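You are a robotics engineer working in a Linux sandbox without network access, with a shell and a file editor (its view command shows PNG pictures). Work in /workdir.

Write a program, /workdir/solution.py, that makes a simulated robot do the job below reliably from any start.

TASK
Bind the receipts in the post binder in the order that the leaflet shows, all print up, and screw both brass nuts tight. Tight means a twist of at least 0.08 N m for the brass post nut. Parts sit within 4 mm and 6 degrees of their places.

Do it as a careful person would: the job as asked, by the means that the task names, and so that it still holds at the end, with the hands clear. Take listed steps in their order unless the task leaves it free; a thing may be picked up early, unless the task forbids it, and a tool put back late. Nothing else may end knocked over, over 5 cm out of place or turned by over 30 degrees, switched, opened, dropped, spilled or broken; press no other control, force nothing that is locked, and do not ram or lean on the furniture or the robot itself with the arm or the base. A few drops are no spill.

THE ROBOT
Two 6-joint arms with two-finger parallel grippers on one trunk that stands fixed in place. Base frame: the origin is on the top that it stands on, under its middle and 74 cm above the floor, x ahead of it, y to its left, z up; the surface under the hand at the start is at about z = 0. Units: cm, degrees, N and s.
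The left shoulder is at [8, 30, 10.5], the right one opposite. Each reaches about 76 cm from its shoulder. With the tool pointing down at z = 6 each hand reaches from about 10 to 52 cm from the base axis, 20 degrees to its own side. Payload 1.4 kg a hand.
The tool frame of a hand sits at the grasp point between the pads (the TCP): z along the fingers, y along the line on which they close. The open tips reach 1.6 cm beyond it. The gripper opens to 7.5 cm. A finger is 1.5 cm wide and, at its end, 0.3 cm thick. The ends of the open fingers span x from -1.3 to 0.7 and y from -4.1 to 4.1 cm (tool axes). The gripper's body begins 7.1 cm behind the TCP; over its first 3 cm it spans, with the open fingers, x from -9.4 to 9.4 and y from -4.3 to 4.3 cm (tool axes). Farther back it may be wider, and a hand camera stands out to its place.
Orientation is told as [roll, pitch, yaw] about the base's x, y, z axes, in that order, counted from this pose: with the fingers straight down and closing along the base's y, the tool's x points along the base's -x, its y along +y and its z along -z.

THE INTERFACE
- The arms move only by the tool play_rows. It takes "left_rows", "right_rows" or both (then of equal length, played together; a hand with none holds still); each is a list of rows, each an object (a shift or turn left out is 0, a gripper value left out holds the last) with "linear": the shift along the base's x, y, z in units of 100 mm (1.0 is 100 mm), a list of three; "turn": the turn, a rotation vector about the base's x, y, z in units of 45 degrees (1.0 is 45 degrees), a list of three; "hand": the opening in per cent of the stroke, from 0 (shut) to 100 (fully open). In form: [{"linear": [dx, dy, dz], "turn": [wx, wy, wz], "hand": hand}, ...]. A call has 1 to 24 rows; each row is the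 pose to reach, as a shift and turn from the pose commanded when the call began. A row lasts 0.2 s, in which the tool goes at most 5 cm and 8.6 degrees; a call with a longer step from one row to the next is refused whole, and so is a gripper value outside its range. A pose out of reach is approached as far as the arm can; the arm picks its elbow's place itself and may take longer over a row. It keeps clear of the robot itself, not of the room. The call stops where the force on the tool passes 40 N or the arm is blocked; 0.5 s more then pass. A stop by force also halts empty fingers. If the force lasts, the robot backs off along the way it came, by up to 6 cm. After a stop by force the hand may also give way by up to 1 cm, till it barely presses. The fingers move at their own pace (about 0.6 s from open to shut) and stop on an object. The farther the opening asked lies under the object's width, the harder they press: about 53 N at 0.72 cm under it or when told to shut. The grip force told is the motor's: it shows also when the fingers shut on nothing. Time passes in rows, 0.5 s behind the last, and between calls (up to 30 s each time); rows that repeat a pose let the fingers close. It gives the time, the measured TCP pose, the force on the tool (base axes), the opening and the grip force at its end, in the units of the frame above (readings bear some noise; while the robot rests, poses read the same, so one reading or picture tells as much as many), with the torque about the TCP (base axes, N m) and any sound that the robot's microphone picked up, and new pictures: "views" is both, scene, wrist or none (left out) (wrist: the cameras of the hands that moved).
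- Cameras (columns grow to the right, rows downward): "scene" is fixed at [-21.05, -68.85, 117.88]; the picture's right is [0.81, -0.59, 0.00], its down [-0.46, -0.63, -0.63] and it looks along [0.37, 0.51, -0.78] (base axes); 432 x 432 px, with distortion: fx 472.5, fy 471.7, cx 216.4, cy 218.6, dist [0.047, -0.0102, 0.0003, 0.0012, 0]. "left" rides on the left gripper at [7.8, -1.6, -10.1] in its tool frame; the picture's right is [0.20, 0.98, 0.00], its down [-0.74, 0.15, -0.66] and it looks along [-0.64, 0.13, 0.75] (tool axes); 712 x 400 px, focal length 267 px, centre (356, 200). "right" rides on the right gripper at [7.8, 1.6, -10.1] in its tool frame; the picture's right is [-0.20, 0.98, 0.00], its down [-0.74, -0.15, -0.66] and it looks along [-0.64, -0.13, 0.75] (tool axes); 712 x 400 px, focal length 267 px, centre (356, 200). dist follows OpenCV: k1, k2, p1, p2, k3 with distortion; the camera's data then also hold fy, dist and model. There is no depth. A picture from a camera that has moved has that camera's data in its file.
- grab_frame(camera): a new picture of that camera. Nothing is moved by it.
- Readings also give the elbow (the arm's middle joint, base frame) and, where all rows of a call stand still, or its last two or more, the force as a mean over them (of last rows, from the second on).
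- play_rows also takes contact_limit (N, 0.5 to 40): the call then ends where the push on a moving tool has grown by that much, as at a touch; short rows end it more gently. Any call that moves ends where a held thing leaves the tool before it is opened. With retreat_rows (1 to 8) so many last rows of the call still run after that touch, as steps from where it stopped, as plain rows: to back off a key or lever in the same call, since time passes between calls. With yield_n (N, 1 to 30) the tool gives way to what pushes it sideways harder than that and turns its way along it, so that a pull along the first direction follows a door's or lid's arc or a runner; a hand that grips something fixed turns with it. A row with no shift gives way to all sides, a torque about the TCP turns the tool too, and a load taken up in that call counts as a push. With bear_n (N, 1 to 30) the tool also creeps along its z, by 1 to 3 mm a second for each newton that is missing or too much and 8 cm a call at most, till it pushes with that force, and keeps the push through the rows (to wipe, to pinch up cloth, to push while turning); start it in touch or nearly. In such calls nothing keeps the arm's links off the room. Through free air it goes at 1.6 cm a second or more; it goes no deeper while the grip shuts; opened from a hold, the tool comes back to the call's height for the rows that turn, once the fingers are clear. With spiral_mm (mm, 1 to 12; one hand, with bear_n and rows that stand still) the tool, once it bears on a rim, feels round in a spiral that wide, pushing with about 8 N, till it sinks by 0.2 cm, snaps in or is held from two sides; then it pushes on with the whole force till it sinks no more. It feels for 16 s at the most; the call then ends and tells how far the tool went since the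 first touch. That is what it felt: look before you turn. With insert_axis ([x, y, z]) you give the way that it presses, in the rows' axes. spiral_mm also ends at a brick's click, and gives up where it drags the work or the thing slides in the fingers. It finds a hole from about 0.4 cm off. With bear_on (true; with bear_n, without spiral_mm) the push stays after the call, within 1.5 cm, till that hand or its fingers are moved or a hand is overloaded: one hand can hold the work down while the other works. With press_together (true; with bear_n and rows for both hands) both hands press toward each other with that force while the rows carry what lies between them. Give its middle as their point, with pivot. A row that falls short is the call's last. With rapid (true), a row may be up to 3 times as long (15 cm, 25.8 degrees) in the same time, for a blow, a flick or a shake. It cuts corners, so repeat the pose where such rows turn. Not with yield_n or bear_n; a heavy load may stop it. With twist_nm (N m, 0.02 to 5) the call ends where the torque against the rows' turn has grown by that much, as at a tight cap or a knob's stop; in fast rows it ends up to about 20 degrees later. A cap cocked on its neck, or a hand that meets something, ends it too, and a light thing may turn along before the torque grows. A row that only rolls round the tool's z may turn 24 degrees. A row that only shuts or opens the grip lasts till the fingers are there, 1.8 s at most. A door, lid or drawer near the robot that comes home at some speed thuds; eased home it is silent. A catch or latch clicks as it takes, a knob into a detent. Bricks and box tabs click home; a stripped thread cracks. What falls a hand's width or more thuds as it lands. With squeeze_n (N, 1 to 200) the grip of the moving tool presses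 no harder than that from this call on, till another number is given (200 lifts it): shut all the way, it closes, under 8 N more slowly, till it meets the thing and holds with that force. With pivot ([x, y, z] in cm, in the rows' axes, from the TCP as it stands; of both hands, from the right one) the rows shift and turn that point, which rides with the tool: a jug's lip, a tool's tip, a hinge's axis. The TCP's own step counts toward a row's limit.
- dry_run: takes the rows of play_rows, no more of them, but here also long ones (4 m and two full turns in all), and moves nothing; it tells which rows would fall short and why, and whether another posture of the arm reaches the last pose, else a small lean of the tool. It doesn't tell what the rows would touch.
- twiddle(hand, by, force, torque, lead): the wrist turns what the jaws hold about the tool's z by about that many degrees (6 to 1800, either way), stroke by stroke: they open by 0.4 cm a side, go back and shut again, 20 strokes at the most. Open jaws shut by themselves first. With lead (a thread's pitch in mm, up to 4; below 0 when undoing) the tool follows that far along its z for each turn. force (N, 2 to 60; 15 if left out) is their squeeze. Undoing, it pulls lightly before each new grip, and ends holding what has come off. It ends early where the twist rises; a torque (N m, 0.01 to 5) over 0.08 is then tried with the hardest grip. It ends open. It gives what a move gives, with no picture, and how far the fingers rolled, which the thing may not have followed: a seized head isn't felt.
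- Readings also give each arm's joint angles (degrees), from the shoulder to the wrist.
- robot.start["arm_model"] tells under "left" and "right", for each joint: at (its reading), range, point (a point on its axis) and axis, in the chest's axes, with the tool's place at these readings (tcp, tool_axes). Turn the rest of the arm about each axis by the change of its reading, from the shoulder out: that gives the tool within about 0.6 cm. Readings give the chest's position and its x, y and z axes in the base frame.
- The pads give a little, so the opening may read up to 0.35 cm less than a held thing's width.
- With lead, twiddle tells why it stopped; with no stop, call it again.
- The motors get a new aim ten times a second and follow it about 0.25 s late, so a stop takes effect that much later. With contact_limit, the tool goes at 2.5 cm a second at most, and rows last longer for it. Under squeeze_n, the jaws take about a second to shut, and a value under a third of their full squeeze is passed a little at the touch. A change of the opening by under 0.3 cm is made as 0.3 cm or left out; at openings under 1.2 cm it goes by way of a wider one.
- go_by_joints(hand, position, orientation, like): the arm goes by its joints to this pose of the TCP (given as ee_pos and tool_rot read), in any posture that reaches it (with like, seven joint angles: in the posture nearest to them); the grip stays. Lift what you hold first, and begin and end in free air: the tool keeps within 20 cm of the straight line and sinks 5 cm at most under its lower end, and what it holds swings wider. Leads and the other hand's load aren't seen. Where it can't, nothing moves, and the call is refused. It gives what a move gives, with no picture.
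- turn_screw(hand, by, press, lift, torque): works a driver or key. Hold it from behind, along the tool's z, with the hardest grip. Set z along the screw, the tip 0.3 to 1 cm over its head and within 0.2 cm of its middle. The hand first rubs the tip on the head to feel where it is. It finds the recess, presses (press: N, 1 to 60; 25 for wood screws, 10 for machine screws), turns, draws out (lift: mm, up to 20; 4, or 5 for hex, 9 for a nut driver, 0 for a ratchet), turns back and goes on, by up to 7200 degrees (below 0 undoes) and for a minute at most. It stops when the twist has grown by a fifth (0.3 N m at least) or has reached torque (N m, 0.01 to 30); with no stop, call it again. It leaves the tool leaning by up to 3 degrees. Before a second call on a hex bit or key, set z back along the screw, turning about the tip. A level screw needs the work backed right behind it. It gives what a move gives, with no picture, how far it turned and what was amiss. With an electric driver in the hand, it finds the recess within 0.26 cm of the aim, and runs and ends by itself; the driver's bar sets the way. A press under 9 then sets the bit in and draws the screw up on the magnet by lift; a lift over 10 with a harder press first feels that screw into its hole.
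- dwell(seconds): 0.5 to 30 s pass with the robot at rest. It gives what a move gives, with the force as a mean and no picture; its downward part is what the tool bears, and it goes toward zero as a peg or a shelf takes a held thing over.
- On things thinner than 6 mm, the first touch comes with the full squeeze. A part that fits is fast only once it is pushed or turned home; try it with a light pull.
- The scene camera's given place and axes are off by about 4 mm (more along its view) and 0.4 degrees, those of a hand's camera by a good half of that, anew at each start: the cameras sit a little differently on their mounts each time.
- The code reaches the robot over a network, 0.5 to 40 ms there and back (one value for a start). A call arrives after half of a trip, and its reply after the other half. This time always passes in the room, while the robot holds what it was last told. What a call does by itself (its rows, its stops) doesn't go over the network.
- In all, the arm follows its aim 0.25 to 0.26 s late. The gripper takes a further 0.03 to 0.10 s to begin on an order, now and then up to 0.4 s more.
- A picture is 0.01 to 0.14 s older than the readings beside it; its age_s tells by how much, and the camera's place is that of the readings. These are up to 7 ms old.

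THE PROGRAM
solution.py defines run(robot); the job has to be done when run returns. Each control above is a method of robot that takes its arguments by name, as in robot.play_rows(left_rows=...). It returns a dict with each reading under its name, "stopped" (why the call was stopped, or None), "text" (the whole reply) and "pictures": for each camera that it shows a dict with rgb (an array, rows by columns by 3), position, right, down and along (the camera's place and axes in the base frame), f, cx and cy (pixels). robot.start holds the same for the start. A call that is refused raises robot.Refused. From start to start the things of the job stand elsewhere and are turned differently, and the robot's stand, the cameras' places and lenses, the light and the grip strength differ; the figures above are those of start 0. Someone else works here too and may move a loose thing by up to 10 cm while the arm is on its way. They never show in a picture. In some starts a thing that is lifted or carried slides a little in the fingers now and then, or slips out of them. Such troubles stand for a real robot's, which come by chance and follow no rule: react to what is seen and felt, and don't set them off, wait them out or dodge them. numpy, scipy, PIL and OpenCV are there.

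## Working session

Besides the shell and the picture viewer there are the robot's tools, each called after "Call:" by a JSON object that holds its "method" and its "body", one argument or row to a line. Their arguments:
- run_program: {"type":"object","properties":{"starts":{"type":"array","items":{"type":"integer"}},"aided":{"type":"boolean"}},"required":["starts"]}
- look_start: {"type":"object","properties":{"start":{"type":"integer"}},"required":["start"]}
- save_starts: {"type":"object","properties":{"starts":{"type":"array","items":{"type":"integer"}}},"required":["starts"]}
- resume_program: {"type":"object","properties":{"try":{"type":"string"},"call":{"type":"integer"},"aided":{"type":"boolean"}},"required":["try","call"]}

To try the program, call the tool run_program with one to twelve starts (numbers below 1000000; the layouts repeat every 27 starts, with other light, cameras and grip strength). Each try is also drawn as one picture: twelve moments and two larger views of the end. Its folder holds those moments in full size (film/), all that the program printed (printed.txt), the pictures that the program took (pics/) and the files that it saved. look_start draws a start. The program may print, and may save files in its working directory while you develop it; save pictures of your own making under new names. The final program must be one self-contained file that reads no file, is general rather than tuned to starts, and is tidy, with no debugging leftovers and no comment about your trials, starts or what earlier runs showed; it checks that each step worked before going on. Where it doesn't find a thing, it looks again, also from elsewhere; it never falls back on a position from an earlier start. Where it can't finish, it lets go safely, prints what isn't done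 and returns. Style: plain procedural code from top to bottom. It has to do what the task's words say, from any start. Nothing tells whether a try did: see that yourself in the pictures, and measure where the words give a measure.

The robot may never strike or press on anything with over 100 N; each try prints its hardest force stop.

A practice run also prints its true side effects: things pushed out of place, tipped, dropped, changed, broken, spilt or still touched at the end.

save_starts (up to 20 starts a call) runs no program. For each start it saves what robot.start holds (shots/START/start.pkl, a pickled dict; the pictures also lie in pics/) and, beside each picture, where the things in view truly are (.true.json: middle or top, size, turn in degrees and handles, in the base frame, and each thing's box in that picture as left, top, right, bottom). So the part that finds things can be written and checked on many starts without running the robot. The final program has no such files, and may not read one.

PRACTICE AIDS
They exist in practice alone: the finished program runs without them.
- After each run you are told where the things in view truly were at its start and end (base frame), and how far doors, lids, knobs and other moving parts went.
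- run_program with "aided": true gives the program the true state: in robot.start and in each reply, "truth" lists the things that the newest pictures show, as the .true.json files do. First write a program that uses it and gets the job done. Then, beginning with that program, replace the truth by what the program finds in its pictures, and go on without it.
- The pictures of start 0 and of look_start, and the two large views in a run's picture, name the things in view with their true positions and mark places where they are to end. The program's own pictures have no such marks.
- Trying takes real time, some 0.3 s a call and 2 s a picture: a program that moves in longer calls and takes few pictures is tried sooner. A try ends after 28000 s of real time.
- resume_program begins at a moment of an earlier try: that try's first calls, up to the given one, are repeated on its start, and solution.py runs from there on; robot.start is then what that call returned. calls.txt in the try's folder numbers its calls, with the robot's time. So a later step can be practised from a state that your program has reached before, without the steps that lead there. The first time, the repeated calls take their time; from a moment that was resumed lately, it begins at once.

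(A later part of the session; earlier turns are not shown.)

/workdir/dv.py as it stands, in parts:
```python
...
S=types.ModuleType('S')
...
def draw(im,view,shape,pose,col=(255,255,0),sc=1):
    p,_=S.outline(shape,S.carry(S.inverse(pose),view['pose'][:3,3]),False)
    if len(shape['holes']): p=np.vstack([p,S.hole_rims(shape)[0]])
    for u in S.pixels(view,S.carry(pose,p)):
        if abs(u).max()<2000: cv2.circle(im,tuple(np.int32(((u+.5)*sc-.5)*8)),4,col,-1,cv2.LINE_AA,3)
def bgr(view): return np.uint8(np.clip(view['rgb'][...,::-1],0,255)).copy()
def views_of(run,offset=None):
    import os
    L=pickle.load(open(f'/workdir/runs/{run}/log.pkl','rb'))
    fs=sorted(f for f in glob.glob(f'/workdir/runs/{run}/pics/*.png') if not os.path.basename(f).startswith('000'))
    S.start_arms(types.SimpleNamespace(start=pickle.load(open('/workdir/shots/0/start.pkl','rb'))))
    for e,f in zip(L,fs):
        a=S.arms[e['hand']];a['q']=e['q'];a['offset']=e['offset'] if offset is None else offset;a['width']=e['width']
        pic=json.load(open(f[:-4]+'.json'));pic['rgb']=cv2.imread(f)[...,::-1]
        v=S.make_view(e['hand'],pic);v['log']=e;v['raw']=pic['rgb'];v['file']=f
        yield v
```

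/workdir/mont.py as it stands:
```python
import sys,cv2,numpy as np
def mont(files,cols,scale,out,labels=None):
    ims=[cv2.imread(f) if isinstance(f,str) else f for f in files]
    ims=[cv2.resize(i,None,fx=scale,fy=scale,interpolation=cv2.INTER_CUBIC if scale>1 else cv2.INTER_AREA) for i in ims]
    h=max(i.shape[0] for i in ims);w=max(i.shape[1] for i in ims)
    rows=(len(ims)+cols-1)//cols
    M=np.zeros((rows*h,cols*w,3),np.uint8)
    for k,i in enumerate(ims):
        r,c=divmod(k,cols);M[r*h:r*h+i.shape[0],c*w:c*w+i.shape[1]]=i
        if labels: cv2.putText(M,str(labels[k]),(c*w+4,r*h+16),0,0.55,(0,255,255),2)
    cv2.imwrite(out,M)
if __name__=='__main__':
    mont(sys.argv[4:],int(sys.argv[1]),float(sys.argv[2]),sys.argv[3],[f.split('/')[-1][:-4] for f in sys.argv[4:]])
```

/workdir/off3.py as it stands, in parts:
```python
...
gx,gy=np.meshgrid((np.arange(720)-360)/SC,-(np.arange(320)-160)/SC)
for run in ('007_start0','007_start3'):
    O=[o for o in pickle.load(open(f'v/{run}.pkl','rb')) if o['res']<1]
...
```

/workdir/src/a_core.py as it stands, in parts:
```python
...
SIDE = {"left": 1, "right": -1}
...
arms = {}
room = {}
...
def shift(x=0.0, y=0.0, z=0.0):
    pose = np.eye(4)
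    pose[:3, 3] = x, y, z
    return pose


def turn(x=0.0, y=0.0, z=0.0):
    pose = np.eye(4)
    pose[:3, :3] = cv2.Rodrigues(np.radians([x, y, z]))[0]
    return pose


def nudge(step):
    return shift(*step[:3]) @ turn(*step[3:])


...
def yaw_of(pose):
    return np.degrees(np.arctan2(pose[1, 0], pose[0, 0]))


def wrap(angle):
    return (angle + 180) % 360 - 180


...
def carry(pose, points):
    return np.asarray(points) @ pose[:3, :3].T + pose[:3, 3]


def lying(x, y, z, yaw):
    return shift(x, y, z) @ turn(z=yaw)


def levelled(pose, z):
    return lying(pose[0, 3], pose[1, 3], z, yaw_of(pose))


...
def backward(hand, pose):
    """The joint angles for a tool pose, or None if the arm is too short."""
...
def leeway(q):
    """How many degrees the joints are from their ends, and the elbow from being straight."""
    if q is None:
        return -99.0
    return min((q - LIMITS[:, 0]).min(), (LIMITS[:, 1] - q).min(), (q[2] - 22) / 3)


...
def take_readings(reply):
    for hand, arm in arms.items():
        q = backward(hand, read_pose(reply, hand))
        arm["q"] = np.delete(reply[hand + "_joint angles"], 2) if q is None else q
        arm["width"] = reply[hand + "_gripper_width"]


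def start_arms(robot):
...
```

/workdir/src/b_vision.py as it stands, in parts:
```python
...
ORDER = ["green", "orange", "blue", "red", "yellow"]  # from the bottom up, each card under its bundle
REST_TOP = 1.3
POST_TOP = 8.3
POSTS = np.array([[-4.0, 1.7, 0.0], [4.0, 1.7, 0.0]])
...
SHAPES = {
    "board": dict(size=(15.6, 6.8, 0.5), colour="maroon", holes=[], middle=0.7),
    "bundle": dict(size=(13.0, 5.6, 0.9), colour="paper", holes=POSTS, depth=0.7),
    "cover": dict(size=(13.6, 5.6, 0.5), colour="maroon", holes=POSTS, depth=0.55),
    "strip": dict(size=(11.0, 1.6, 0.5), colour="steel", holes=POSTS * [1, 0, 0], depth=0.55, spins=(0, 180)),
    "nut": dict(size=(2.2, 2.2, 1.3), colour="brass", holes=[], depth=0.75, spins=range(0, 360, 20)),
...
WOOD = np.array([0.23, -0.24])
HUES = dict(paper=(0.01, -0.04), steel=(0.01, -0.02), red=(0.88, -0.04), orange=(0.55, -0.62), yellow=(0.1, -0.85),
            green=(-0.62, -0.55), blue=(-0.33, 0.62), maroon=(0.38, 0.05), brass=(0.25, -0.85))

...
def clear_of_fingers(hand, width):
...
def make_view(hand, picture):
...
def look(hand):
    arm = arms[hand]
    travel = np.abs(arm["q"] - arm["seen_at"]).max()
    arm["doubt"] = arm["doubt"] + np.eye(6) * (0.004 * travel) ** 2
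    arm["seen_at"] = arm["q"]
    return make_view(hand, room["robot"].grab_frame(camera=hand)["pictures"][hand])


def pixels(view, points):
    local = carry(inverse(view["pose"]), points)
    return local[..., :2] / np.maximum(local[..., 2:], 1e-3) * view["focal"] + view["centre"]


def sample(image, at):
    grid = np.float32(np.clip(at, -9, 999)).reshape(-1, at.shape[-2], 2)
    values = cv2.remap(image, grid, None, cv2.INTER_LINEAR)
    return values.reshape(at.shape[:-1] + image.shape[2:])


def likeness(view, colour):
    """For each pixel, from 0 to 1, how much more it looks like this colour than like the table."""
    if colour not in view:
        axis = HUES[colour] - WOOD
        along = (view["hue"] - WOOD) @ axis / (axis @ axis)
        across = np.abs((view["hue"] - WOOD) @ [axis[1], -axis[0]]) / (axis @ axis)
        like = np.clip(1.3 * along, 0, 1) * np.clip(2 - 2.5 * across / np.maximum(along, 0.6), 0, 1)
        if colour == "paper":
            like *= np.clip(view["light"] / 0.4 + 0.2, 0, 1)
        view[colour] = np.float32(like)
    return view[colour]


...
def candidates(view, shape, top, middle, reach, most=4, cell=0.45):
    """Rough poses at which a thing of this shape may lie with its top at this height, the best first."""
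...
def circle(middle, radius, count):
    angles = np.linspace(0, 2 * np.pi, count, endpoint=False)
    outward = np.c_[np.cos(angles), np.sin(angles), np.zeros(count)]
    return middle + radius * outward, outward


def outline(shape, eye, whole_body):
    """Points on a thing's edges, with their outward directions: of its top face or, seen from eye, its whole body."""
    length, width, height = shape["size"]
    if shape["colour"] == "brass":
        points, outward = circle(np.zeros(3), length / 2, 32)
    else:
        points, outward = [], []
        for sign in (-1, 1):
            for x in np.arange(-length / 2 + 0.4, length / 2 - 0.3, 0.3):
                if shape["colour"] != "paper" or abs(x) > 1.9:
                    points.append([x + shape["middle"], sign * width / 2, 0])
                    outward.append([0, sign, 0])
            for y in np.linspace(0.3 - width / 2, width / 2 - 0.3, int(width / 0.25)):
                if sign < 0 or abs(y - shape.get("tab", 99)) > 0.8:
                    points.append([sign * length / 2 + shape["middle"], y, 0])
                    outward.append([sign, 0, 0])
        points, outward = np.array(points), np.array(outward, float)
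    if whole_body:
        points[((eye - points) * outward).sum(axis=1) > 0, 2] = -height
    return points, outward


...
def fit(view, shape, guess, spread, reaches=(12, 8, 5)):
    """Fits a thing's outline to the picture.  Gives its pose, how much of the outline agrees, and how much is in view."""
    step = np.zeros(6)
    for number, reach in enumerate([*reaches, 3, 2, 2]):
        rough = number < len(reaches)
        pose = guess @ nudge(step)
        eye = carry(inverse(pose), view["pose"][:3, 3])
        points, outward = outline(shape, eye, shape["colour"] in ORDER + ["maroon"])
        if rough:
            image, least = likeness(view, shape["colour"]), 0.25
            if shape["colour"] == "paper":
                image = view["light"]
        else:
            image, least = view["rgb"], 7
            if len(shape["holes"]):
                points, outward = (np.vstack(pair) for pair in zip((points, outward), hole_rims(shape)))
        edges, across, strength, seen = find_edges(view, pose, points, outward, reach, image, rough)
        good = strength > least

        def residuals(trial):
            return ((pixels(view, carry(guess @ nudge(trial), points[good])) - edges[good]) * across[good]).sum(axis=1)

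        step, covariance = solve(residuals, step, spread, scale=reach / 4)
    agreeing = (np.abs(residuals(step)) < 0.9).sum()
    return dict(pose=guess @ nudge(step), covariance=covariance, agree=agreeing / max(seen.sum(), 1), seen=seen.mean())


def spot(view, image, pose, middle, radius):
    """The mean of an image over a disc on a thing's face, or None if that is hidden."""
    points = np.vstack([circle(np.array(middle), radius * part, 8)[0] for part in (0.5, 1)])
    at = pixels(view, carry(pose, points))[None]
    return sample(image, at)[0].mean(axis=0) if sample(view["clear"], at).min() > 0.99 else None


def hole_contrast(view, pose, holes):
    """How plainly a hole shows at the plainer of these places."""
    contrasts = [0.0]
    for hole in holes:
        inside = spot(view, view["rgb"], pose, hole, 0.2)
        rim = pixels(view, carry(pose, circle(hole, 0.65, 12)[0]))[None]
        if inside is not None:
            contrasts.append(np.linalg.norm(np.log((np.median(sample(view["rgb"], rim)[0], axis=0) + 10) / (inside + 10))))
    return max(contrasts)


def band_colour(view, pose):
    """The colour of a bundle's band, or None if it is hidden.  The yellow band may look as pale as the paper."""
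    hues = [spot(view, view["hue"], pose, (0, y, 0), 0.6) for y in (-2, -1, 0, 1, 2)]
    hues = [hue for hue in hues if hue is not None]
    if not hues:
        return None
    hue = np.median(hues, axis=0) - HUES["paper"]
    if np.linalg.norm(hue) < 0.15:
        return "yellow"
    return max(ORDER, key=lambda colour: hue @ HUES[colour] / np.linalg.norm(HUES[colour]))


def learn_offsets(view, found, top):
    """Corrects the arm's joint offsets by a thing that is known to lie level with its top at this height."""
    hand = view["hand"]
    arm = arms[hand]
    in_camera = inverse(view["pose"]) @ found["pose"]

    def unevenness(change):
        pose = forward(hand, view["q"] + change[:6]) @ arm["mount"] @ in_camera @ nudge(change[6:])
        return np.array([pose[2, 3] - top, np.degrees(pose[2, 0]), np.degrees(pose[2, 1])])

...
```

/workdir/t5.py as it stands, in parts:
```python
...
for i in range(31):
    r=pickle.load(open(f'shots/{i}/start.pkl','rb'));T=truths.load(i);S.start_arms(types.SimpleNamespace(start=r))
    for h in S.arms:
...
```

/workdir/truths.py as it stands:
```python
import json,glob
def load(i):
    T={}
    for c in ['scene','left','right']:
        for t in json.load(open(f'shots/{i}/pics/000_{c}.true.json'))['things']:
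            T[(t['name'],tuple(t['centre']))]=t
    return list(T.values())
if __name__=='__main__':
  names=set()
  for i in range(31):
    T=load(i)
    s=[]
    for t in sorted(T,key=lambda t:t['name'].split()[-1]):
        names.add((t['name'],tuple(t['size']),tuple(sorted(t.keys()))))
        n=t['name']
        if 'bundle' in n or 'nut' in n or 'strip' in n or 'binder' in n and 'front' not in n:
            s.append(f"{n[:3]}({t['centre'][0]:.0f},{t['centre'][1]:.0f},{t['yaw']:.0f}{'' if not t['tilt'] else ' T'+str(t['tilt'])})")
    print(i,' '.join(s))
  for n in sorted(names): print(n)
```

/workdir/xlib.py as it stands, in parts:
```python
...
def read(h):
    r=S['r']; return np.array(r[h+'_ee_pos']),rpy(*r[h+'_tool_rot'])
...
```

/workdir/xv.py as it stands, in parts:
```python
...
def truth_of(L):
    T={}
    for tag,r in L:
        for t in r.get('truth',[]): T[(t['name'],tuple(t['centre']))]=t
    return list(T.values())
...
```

```bash
cd /workdir; python3 - <<'E'
s=open('src/b_vision.py').read()
s=s.replace('''HUES = dict(paper=(0.01, -0.04), steel=(0.01, -0.02), red=(0.88, -0.04), orange=(0.55, -0.62), yellow=(0.1, -0.85),
            green=(-0.62, -0.55), blue=(-0.33, 0.62), maroon=(0.38, 0.05), brass=(0.25, -0.85))''',
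'''HUES = dict(paper=(0.01, -0.04), red=(0.92, -0.05), orange=(0.56, -0.66), yellow=(0.15, -0.92), green=(-0.6, -0.58),
            blue=(-0.3, 0.6), maroon=(0.4, 0.03))
METALS = dict(steel=(0.01, -0.02), brass=(0.25, -0.85))''')
s=s.replace("axis = HUES[colour] - WOOD","axis = {**HUES, **METALS}[colour] - WOOD")
i=s.index('def hole_contrast');j=s.index('def band_colour')
s=s[:i]+'''def hole_contrast(view, pose, holes):
    """How plainly holes show at those of these places that are in view."""
    contrasts = []
    for hole in holes:
        inside = spot(view, view["rgb"], pose, hole, 0.16)
        rim = sample(view["rgb"], pixels(view, carry(pose, circle(hole, 0.62, 12)[0]))[None])[0]
        if inside is not None:
            contrasts.append(np.percentile(np.linalg.norm(np.log((rim + 10) / (inside + 10)), axis=1), 25))
    return np.mean(contrasts) if contrasts else 0.0


def stud_glint(view, binder):
    """How plainly both studs gleam above a board at this pose."""
    if "glint" not in view:
        view["glint"] = cv2.dilate(cv2.morphologyEx(view["light"], cv2.MORPH_TOPHAT, np.ones((11, 11))), np.ones((11, 11)))
    at = pixels(view, carry(binder, POSTS + [0, 0, POST_TOP - 0.9]))[None]
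    return (sample(view["glint"], at) * sample(view["clear"], at)).min()


def face_colour(view, shape, pose):
    """The name of the colour that most of a thing's face has, or None."""
    length, width, _ = shape["size"]
    points = [[x * length + shape["middle"], y * width, 0] for x in (-0.42, -0.35, -0.22, 0.22, 0.35, 0.42) for y in (-0.3, -0.1, 0.1, 0.3)]
    at = pixels(view, carry(pose, points))[None]
    hues = sample(view["hue"], at)[0][sample(view["clear"], at)[0] > 0.99]
    if len(hues) < 4:
        return None
    choices = {**HUES, None: WOOD}
    return min(choices, key=lambda colour: np.linalg.norm(np.median(hues, axis=0) - choices[colour]))


'''+s[j:]
s=s.replace('''    return dict(pose=guess @ nudge(step), covariance''','''    return dict(pose=guess @ nudge(step), covariance''')
s=s.replace('''    if whole_body:
        points[((eye - points) * outward).sum(axis=1) > 0, 2] = -height''','''    if whole_body:
        points[((eye - points) * outward).sum(axis=1) > 0, 2] = -height''')
open('src/b_vision.py','w').write(s)
E
cat > src/c_find.py <<'E'


# ---------------------------------------------------------------- finding things

STACK = [colour + kind for colour in ORDER for kind in (" card", " bundle")] + ["cover", "strip"]
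NUTS = ["first nut", "second nut"]

things = {}  # the poses of the loose things whose places are known, and of the board
bound = []  # the things that are on the posts, from the bottom up


def kind_of(name):
    return name if name in SHAPES else name.split()[-1]


def shape_of(name):
    return SHAPES[kind_of(name)]


def lying_heights(kind):
    """The heights at which a thing's top may be, the likelier first."""
    height = SHAPES[kind]["size"][2]
    return [height] if kind in ("board", "bundle", "nut") else [height + REST_TOP, height]


def turned_round(shape, pose):
    return pose @ shift(x=shape["middle"]) @ turn(z=180) @ shift(x=-shape["middle"])


def marks(view, kind, pose):
    """How plainly the holes or studs that tell a thing's way round show at this pose."""
    if kind == "board":
        return stud_glint(view, pose)
    return hole_contrast(view, pose, [np.zeros(3)] if kind == "nut" else SHAPES[kind]["holes"])


def recognise(view, kind, guess):
    """Fits a thing of this kind near a rough pose.  None if the picture shows no such thing there."""
    shape = SHAPES[kind]
    if shape["colour"] in HUES and face_colour(view, shape, guess) != shape["colour"]:
        return None
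    spread = {"nut": [1, 1, 0.2, 1, 1, 0.1], "strip": [1, 1, 0.7, 1, 3, 5]}.get(kind, [1, 1, 1, 4, 4, 5])
    found = fit(view, shape, guess, spread)
    other = turned_round(shape, found["pose"])
    if len(shape["spins"]) == 1 and marks(view, kind, other) > marks(view, kind, found["pose"]):
        found = fit(view, shape, other, spread, (4,))
    found["marks"] = marks(view, kind, found["pose"])
    return found if found["agree"] > 0.78 and found["seen"] > 0.6 and found["marks"] > 0.4 else None


def sightings(view, kind, middle, radius):
    """The things of this kind that a picture shows round a place."""
    guesses = candidates(view, SHAPES[kind], lying_heights(kind)[0], middle, radius, 2 if "card" in kind else 5)
    return [found for found in (recognise(view, kind, guess) for guess in guesses) if found]
E
cat > t6.py <<'E'
from dv import *
import truths,collections
from xv import truth_of
st=collections.defaultdict(list);t0=time.time();bad=[]
def do(v,T,tag):
    mid=v['pose'][:3,3]+v['pose'][:3,2]*[15,15,0]
    for n,sh in S.SHAPES.items():
        for f in S.sightings(v,n,mid,26):
            key={'board':'back','cover':'front'}.get(n,n.replace(' card',' tab'))
            d=[(np.linalg.norm(S.carry(f['pose'],[sh['middle']+.7*('card' in n),0,0])[:2]-t['centre'][:2]),S.wrap(S.yaw_of(f['pose'])-t['yaw'])) for t in T if key in t['name']]+[(99,0)]
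            ok=min(d)[0]<4 and (abs(min(d)[1])<15 or n in('nut','strip'))
            st[n,bool(ok)].append((f['agree'],f['seen'],f['marks'],f['pose'][2,3]-S.lying_heights(n)[0],np.degrees(np.arccos(f['pose'][2,2]))))
            if not ok:
                im=bgr(v);draw(im,v,sh,f['pose']);bad.append((im,f'{tag} {n} {f["marks"]:.1f} {f["agree"]:.2f} {min(d)[0]:.0f} {min(d)[1]:.0f}'))
for i in range(31):
    r=pickle.load(open(f'shots/{i}/start.pkl','rb'));T=truths.load(i);S.start_arms(types.SimpleNamespace(start=r))
    for h in S.arms: do(S.make_view(h,r['pictures'][h]),T,i)
for run in ['007_start0','007_start3']:
  L=pickle.load(open(f'runs/{run}/log.pkl','rb'));T=truth_of(L);S.start_arms(types.SimpleNamespace(start=L[0][1]))
  for tag,r in L[1::2]:
    for h,pic in r.get('pictures',{}).items():
        if h!='scene': S.take_readings(r);do(S.make_view(h,pic),T,run)
print(time.time()-t0)
for k,x in sorted(st.items()):
    x=np.array(x);print(k,len(x),'min',x.min(0),'med',np.median(x,0),'max',x.max(0))
print(len(bad));mont([b[0] for b in bad[:12]],3,.65,'v/a.png',[b[1] for b in bad[:12]])
E
python3 t6.py
```

```text
194.59260153770447
('blue card', True) 12 min [ 0.88  0.65  1.43 -0.29  1.38] med [ 0.97  0.9   2.26 -0.08  2.82] max [1.   1.   3.05 0.54 4.65]
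('board', False) 1 min [ 0.8   0.75  0.43 -0.21 12.63] med [ 0.8   0.75  0.43 -0.21 12.63] max [ 0.8   0.75  0.43 -0.21 12.63]
('board', True) 7 min [0.82 0.73 0.5  0.19 3.12] med [0.91 0.76 0.97 1.06 3.82] max [0.96 1.   1.29 1.76 4.92]
('bundle', False) 5 min [ 0.78  0.62  0.68 -0.39  3.  ] med [ 0.81  0.66  2.04 -0.16  3.37] max [0.83 0.73 2.18 0.53 5.83]
('bundle', True) 93 min [ 0.83  0.63  0.51 -0.87  0.22] med [1.   0.89 2.29 0.09 2.97] max [1.   1.   3.24 1.41 7.02]
('cover', True) 16 min [ 0.84  0.67  0.48 -2.18  0.62] med [ 0.91  1.    1.65 -0.58  3.03] max [0.96 1.   2.22 0.38 5.54]
('green card', True) 9 min [ 0.92  0.64  0.47 -0.99  0.6 ] med [ 0.97  0.83  2.03 -0.13  2.76] max [1.   1.   3.38 1.17 4.52]
('nut', False) 1 min [1.   1.   1.79 0.08 0.66] med [1.   1.   1.79 0.08 0.66] max [1.   1.   1.79 0.08 0.66]
('nut', True) 24 min [ 0.78  0.94  0.87 -0.18  0.03] med [ 1.    1.    2.37 -0.04  0.24] max [1.   1.   3.3  0.15 0.45]
('orange card', True) 33 min [ 0.82  0.64  0.55 -1.21  0.08] med [ 0.97  0.93  2.22 -0.08  1.92] max [1.   1.   3.13 0.44 4.31]
('red card', True) 33 min [ 0.78  0.68  0.6  -1.38  0.06] med [ 0.95  0.86  2.03 -0.09  2.07] max [1.   1.   2.92 0.72 4.76]
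('strip', True) 60 min [ 0.78  0.61  0.62 -0.71  0.28] med [0.96 1.   1.73 0.67 1.82] max [1.   1.   2.98 1.96 4.77]
('yellow card', True) 10 min [ 0.88  0.65  0.93 -0.51  0.98] med [0.96 0.88 2.24 0.07 2.8 ] max [1.   1.   3.16 0.66 4.32]
7
```

View /workdir/v/a.png

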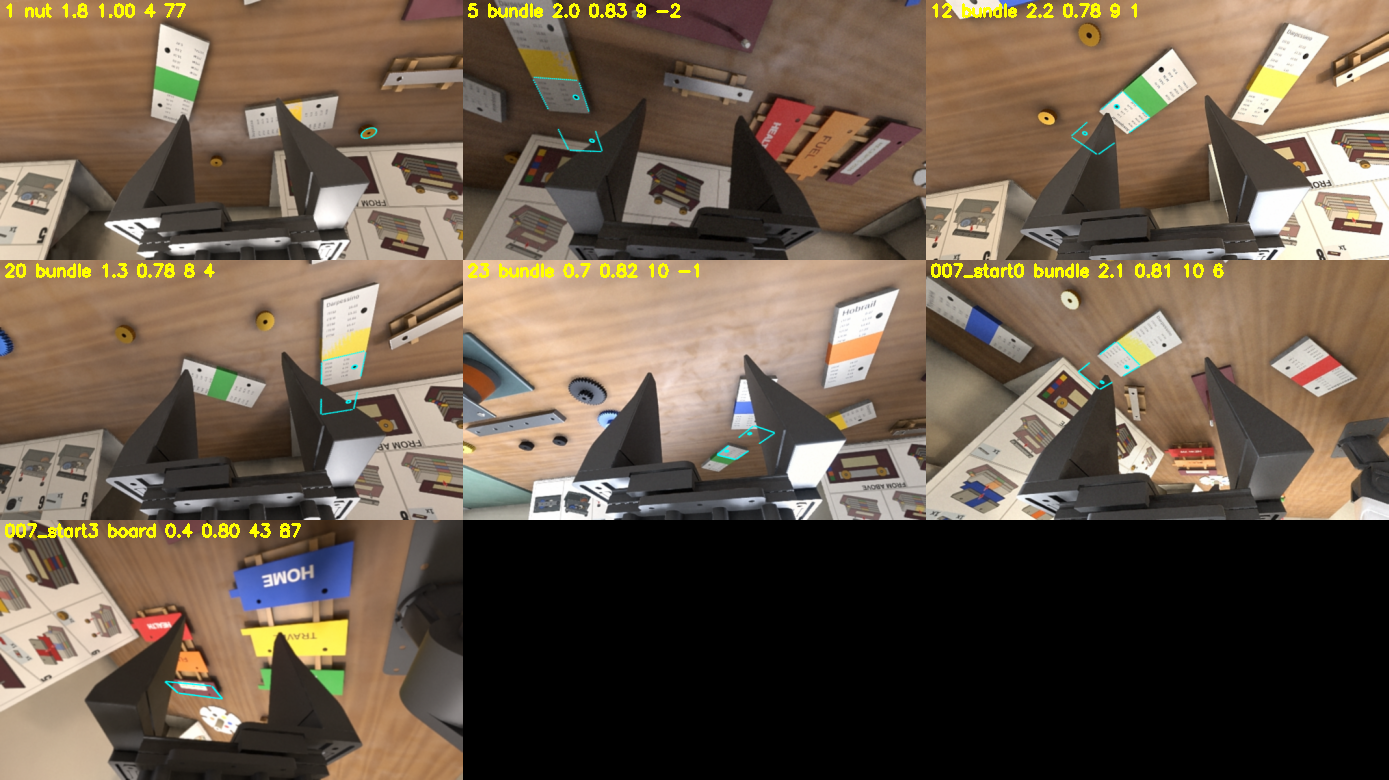

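```bash
cd /workdir; python3 - <<'E'
s=open('src/b_vision.py').read()
i=s.index('def face_colour');j=s.index('def band_colour')
s=s[:i]+'''def shows_colour(view, shape, pose):
    """Whether both halves of a thing's face are in view and have its colour."""
    length, width, _ = shape["size"]
    choices = {**HUES, None: WOOD}
    for sign in (-1, 1):
        points = [[sign * x * length + shape["middle"], y * width, 0] for x in (0.2, 0.28, 0.36, 0.44) for y in (-0.35, -0.1, 0.1, 0.4)]
        at = pixels(view, carry(pose, points))[None]
        hues = sample(view["hue"], at)[0][sample(view["clear"], at)[0] > 0.99]
        if len(hues) < 3 or min(choices, key=lambda name: np.linalg.norm(np.median(hues, axis=0) - choices[name])) != shape["colour"]:
            return False
    return True


'''+s[j:]
open('src/b_vision.py','w').write(s)
s=open('src/c_find.py').read()
i=s.index('def recognise')
s=s[:i]+'''def recognise(view, kind, guess):
    """Fits a thing of this kind near a rough pose.  None if the picture shows no such thing there."""
    shape = SHAPES[kind]
    painted = shape["colour"] in HUES
    if painted and not shows_colour(view, shape, guess):
        return None
    spread = {"nut": [1, 1, 0.2, 1, 1, 0.1], "strip": [1, 1, 0.7, 1, 3, 5]}.get(kind, [1, 1, 1, 4, 4, 5])
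    found = fit(view, shape, guess, spread)
    other = turned_round(shape, found["pose"])
    if painted and marks(view, kind, other) > marks(view, kind, found["pose"]):
        found = fit(view, shape, other, spread, (4,))
    if found["agree"] < 0.78 or found["seen"] < 0.6 or marks(view, kind, found["pose"]) < 0.4:
        return None
    return found if not painted or shows_colour(view, shape, found["pose"]) else None


def sightings(view, kind, middle, radius):
    """The things of this kind that a picture shows round a place."""
    guesses = candidates(view, SHAPES[kind], lying_heights(kind)[0], middle, radius, 2 if "card" in kind else 5)
    return [found for found in (recognise(view, kind, guess) for guess in guesses) if found]


def in_work_area(point):
    """Whether a point lies on the part of the table that belongs to this job, in front of the leaflet."""
    if "middle" not in room:
        return True
    aside = point[1] - room["middle"]
    return 0 < point[0] < (LEAFLET_FOOT if abs(aside) < LEAFLET_HALF else 70) and -54 < aside < 50


def name_for(view, kind, found):
    """Which of the job's things a sighting is, or None."""
    if kind == "bundle":
        colour = band_colour(view, found["pose"])
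        return colour and colour + " bundle"
    if kind == "nut":
        places = [things[name] for name in NUTS + ["board"] if name in things] + room["no nut"]
        if any(np.linalg.norm((place - found["pose"])[:2, 3]) < 2.6 for place in places):
            return None
        return next((name for name in NUTS if name not in things and name not in bound), None)
    return kind


def missing():
    return [name for name in ["board"] + STACK + NUTS if name not in things and name not in bound]


def take_stock(view):
    """Notes where those things lie that the picture shows and whose places are not known."""
    middle = view["pose"][:3, 3] + 14 * view["pose"][:3, 2]
    for kind in dict.fromkeys(kind_of(name) for name in missing()):
        for found in sightings(view, kind, middle, 22):
            name = name_for(view, kind, found)
            if name not in missing() or not in_work_area(found["pose"][:3, 3]):
                continue
            if bound and np.linalg.norm((found["pose"] - things["board"])[:2, 3]) < 3:
                continue
            top = lying_heights(kind)[0]
            if kind not in ("nut", "strip", "board") and name not in room["moved"]:
                learn_offsets(view, found, top)
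            things[name] = levelled(found["pose"], top)
            room.setdefault("middle", things[name][1, 3]) if name == "board" else None
            if top > REST_TOP and name not in room["moved"]:
                room["rests"].append(things[name])
'''
s=s.replace('''NUTS = ["first nut", "second nut"]
''','''NUTS = ["first nut", "second nut"]
LEAFLET_FOOT, LEAFLET_HALF = 54.0, 22.0  # the leaflet stands behind the binder and leans away from it
''')
open('src/c_find.py','w').write(s)
E
cat > t7.py <<'E'
from dv import *
import truths
S.start_arms(types.SimpleNamespace(start=pickle.load(open('/workdir/shots/0/start.pkl','rb'))))
def facing(h,b,r,z,lean): return S.shift(6,30*S.SIDE[h],z)@S.turn(z=b)@S.shift(x=r)@S.turn(y=-lean)@S.DOWN
for r in(14,16,18,22,26,30,34,38):
    print(r,[(z,l,int(S.leeway(S.backward('left',facing('left',0,r,z,l))))) for z,l in[(13,-12),(15,-12),(13,0),(15,0),(17,0),(17,8)]])
def seen(h,pose,t,w):
    n=t['name'];k='nut' if 'nut' in n else 'bundle' if 'bundle' in n else 'board' if 'back' in n else 'cover' if 'front' in n else 'strip' if 'strip' in n else 'red card'
    v=dict(pose=pose@S.arms[h]['mount'],focal=267,centre=np.array([356,200.]))
    p=S.lying(*t['centre'][:2],1,t['yaw']);pts,_=S.outline(S.SHAPES[k],np.zeros(3),False)
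    if k=='board': pts=np.vstack([pts]+[S.POSTS+[0,0,7.4]]*15)
    d=p[:3,3]-v['pose'][:3,3]
    return S.sample(M[h,w],S.pixels(v,S.carry(p,pts))[None]).mean()>.78 and np.hypot(*d[:2])<-1.6*d[2]
M={(h,w):S.clear_of_fingers(h,w) for h in S.arms for w in(0,7.5)}
TT=[t for i in range(27) for t in truths.load(i) if any(k in t['name'] for k in('nut','bundle','binder','strip','tab card'))]
print(len(TT))
for w in(0,7.5):
  C={}
  for h in S.arms:
    for r,z,l in[(16,14,-10),(22,16,0),(34,15,0),(40,14,8)]:
        for b in range(-90,91,15): C[h,r,b]=np.array([seen(h,facing(h,b,r,z,l),t,w) for t in TT])
  left=np.ones(len(TT),bool)
  while left.any():
    k=max(C,key=lambda k:(C[k]&left).sum());n=(C[k]&left).sum()
    if not n: break
    print(k,n,end='; ');left&=~C[k]
  print('\nleft',[(t['name'],t['centre']) for t,l in zip(TT,left) if l])
E
python3 t7.py
```

```text
14 [(13, -12, 2), (15, -12, -2), (13, 0, 8), (15, 0, 3), (17, 0, 0), (17, 8, 3)]
16 [(13, -12, 2), (15, -12, -1), (13, 0, 9), (15, 0, 4), (17, 0, 0), (17, 8, 5)]
18 [(13, -12, 2), (15, -12, -1), (13, 0, 10), (15, 0, 5), (17, 0, 1), (17, 8, 6)]
22 [(13, -12, 2), (15, -12, -2), (13, 0, 11), (15, 0, 6), (17, 0, 2), (17, 8, 8)]
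26 [(13, -12, 0), (15, -12, -4), (13, 0, 11), (15, 0, 6), (17, 0, 1), (17, 8, 9)]
30 [(13, -12, -3), (15, -12, -8), (13, 0, 9), (15, 0, 4), (17, 0, 0), (17, 8, 8)]
34 [(13, -12, -10), (15, -12, -16), (13, 0, 5), (15, 0, 0), (17, 0, -4), (17, 8, 6)]
38 [(13, -12, -99), (15, -12, -99), (13, 0, 0), (15, 0, -6), (17, 0, -13), (17, 8, 1)]
380
('left', 16, -45) 123; ('right', 34, 15) 114; ('left', 16, -15) 46; ('right', 16, 0) 39; ('right', 34, 30) 21; ('left', 22, 45) 14; ('right', 16, 30) 8; ('right', 34, -45) 6; ('left', 34, 60) 5; ('left', 16, 0) 1; ('left', 22, -60) 1; ('right', 16, -90) 1; ('right', 34, 60) 1; 
left []
('left', 22, -45) 110; ('right', 34, 15) 79; ('left', 16, 15) 62; ('right', 16, 30) 40; ('left', 16, -60) 28; ('right', 34, 0) 18; ('left', 22, 30) 11; ('right', 16, -15) 10; ('left', 34, -60) 6; ('left', 16, -15) 4; ('right', 40, 30) 3; ('left', 34, 45) 2; ('right', 16, -45) 2; ('left', 40, -90) 1; ('left', 40, 15) 1; ('right', 34, -60) 1; ('right', 40, -45) 1; 
left [('red banded receipt bundle', [18.8, 30.0, 0.5])]
```

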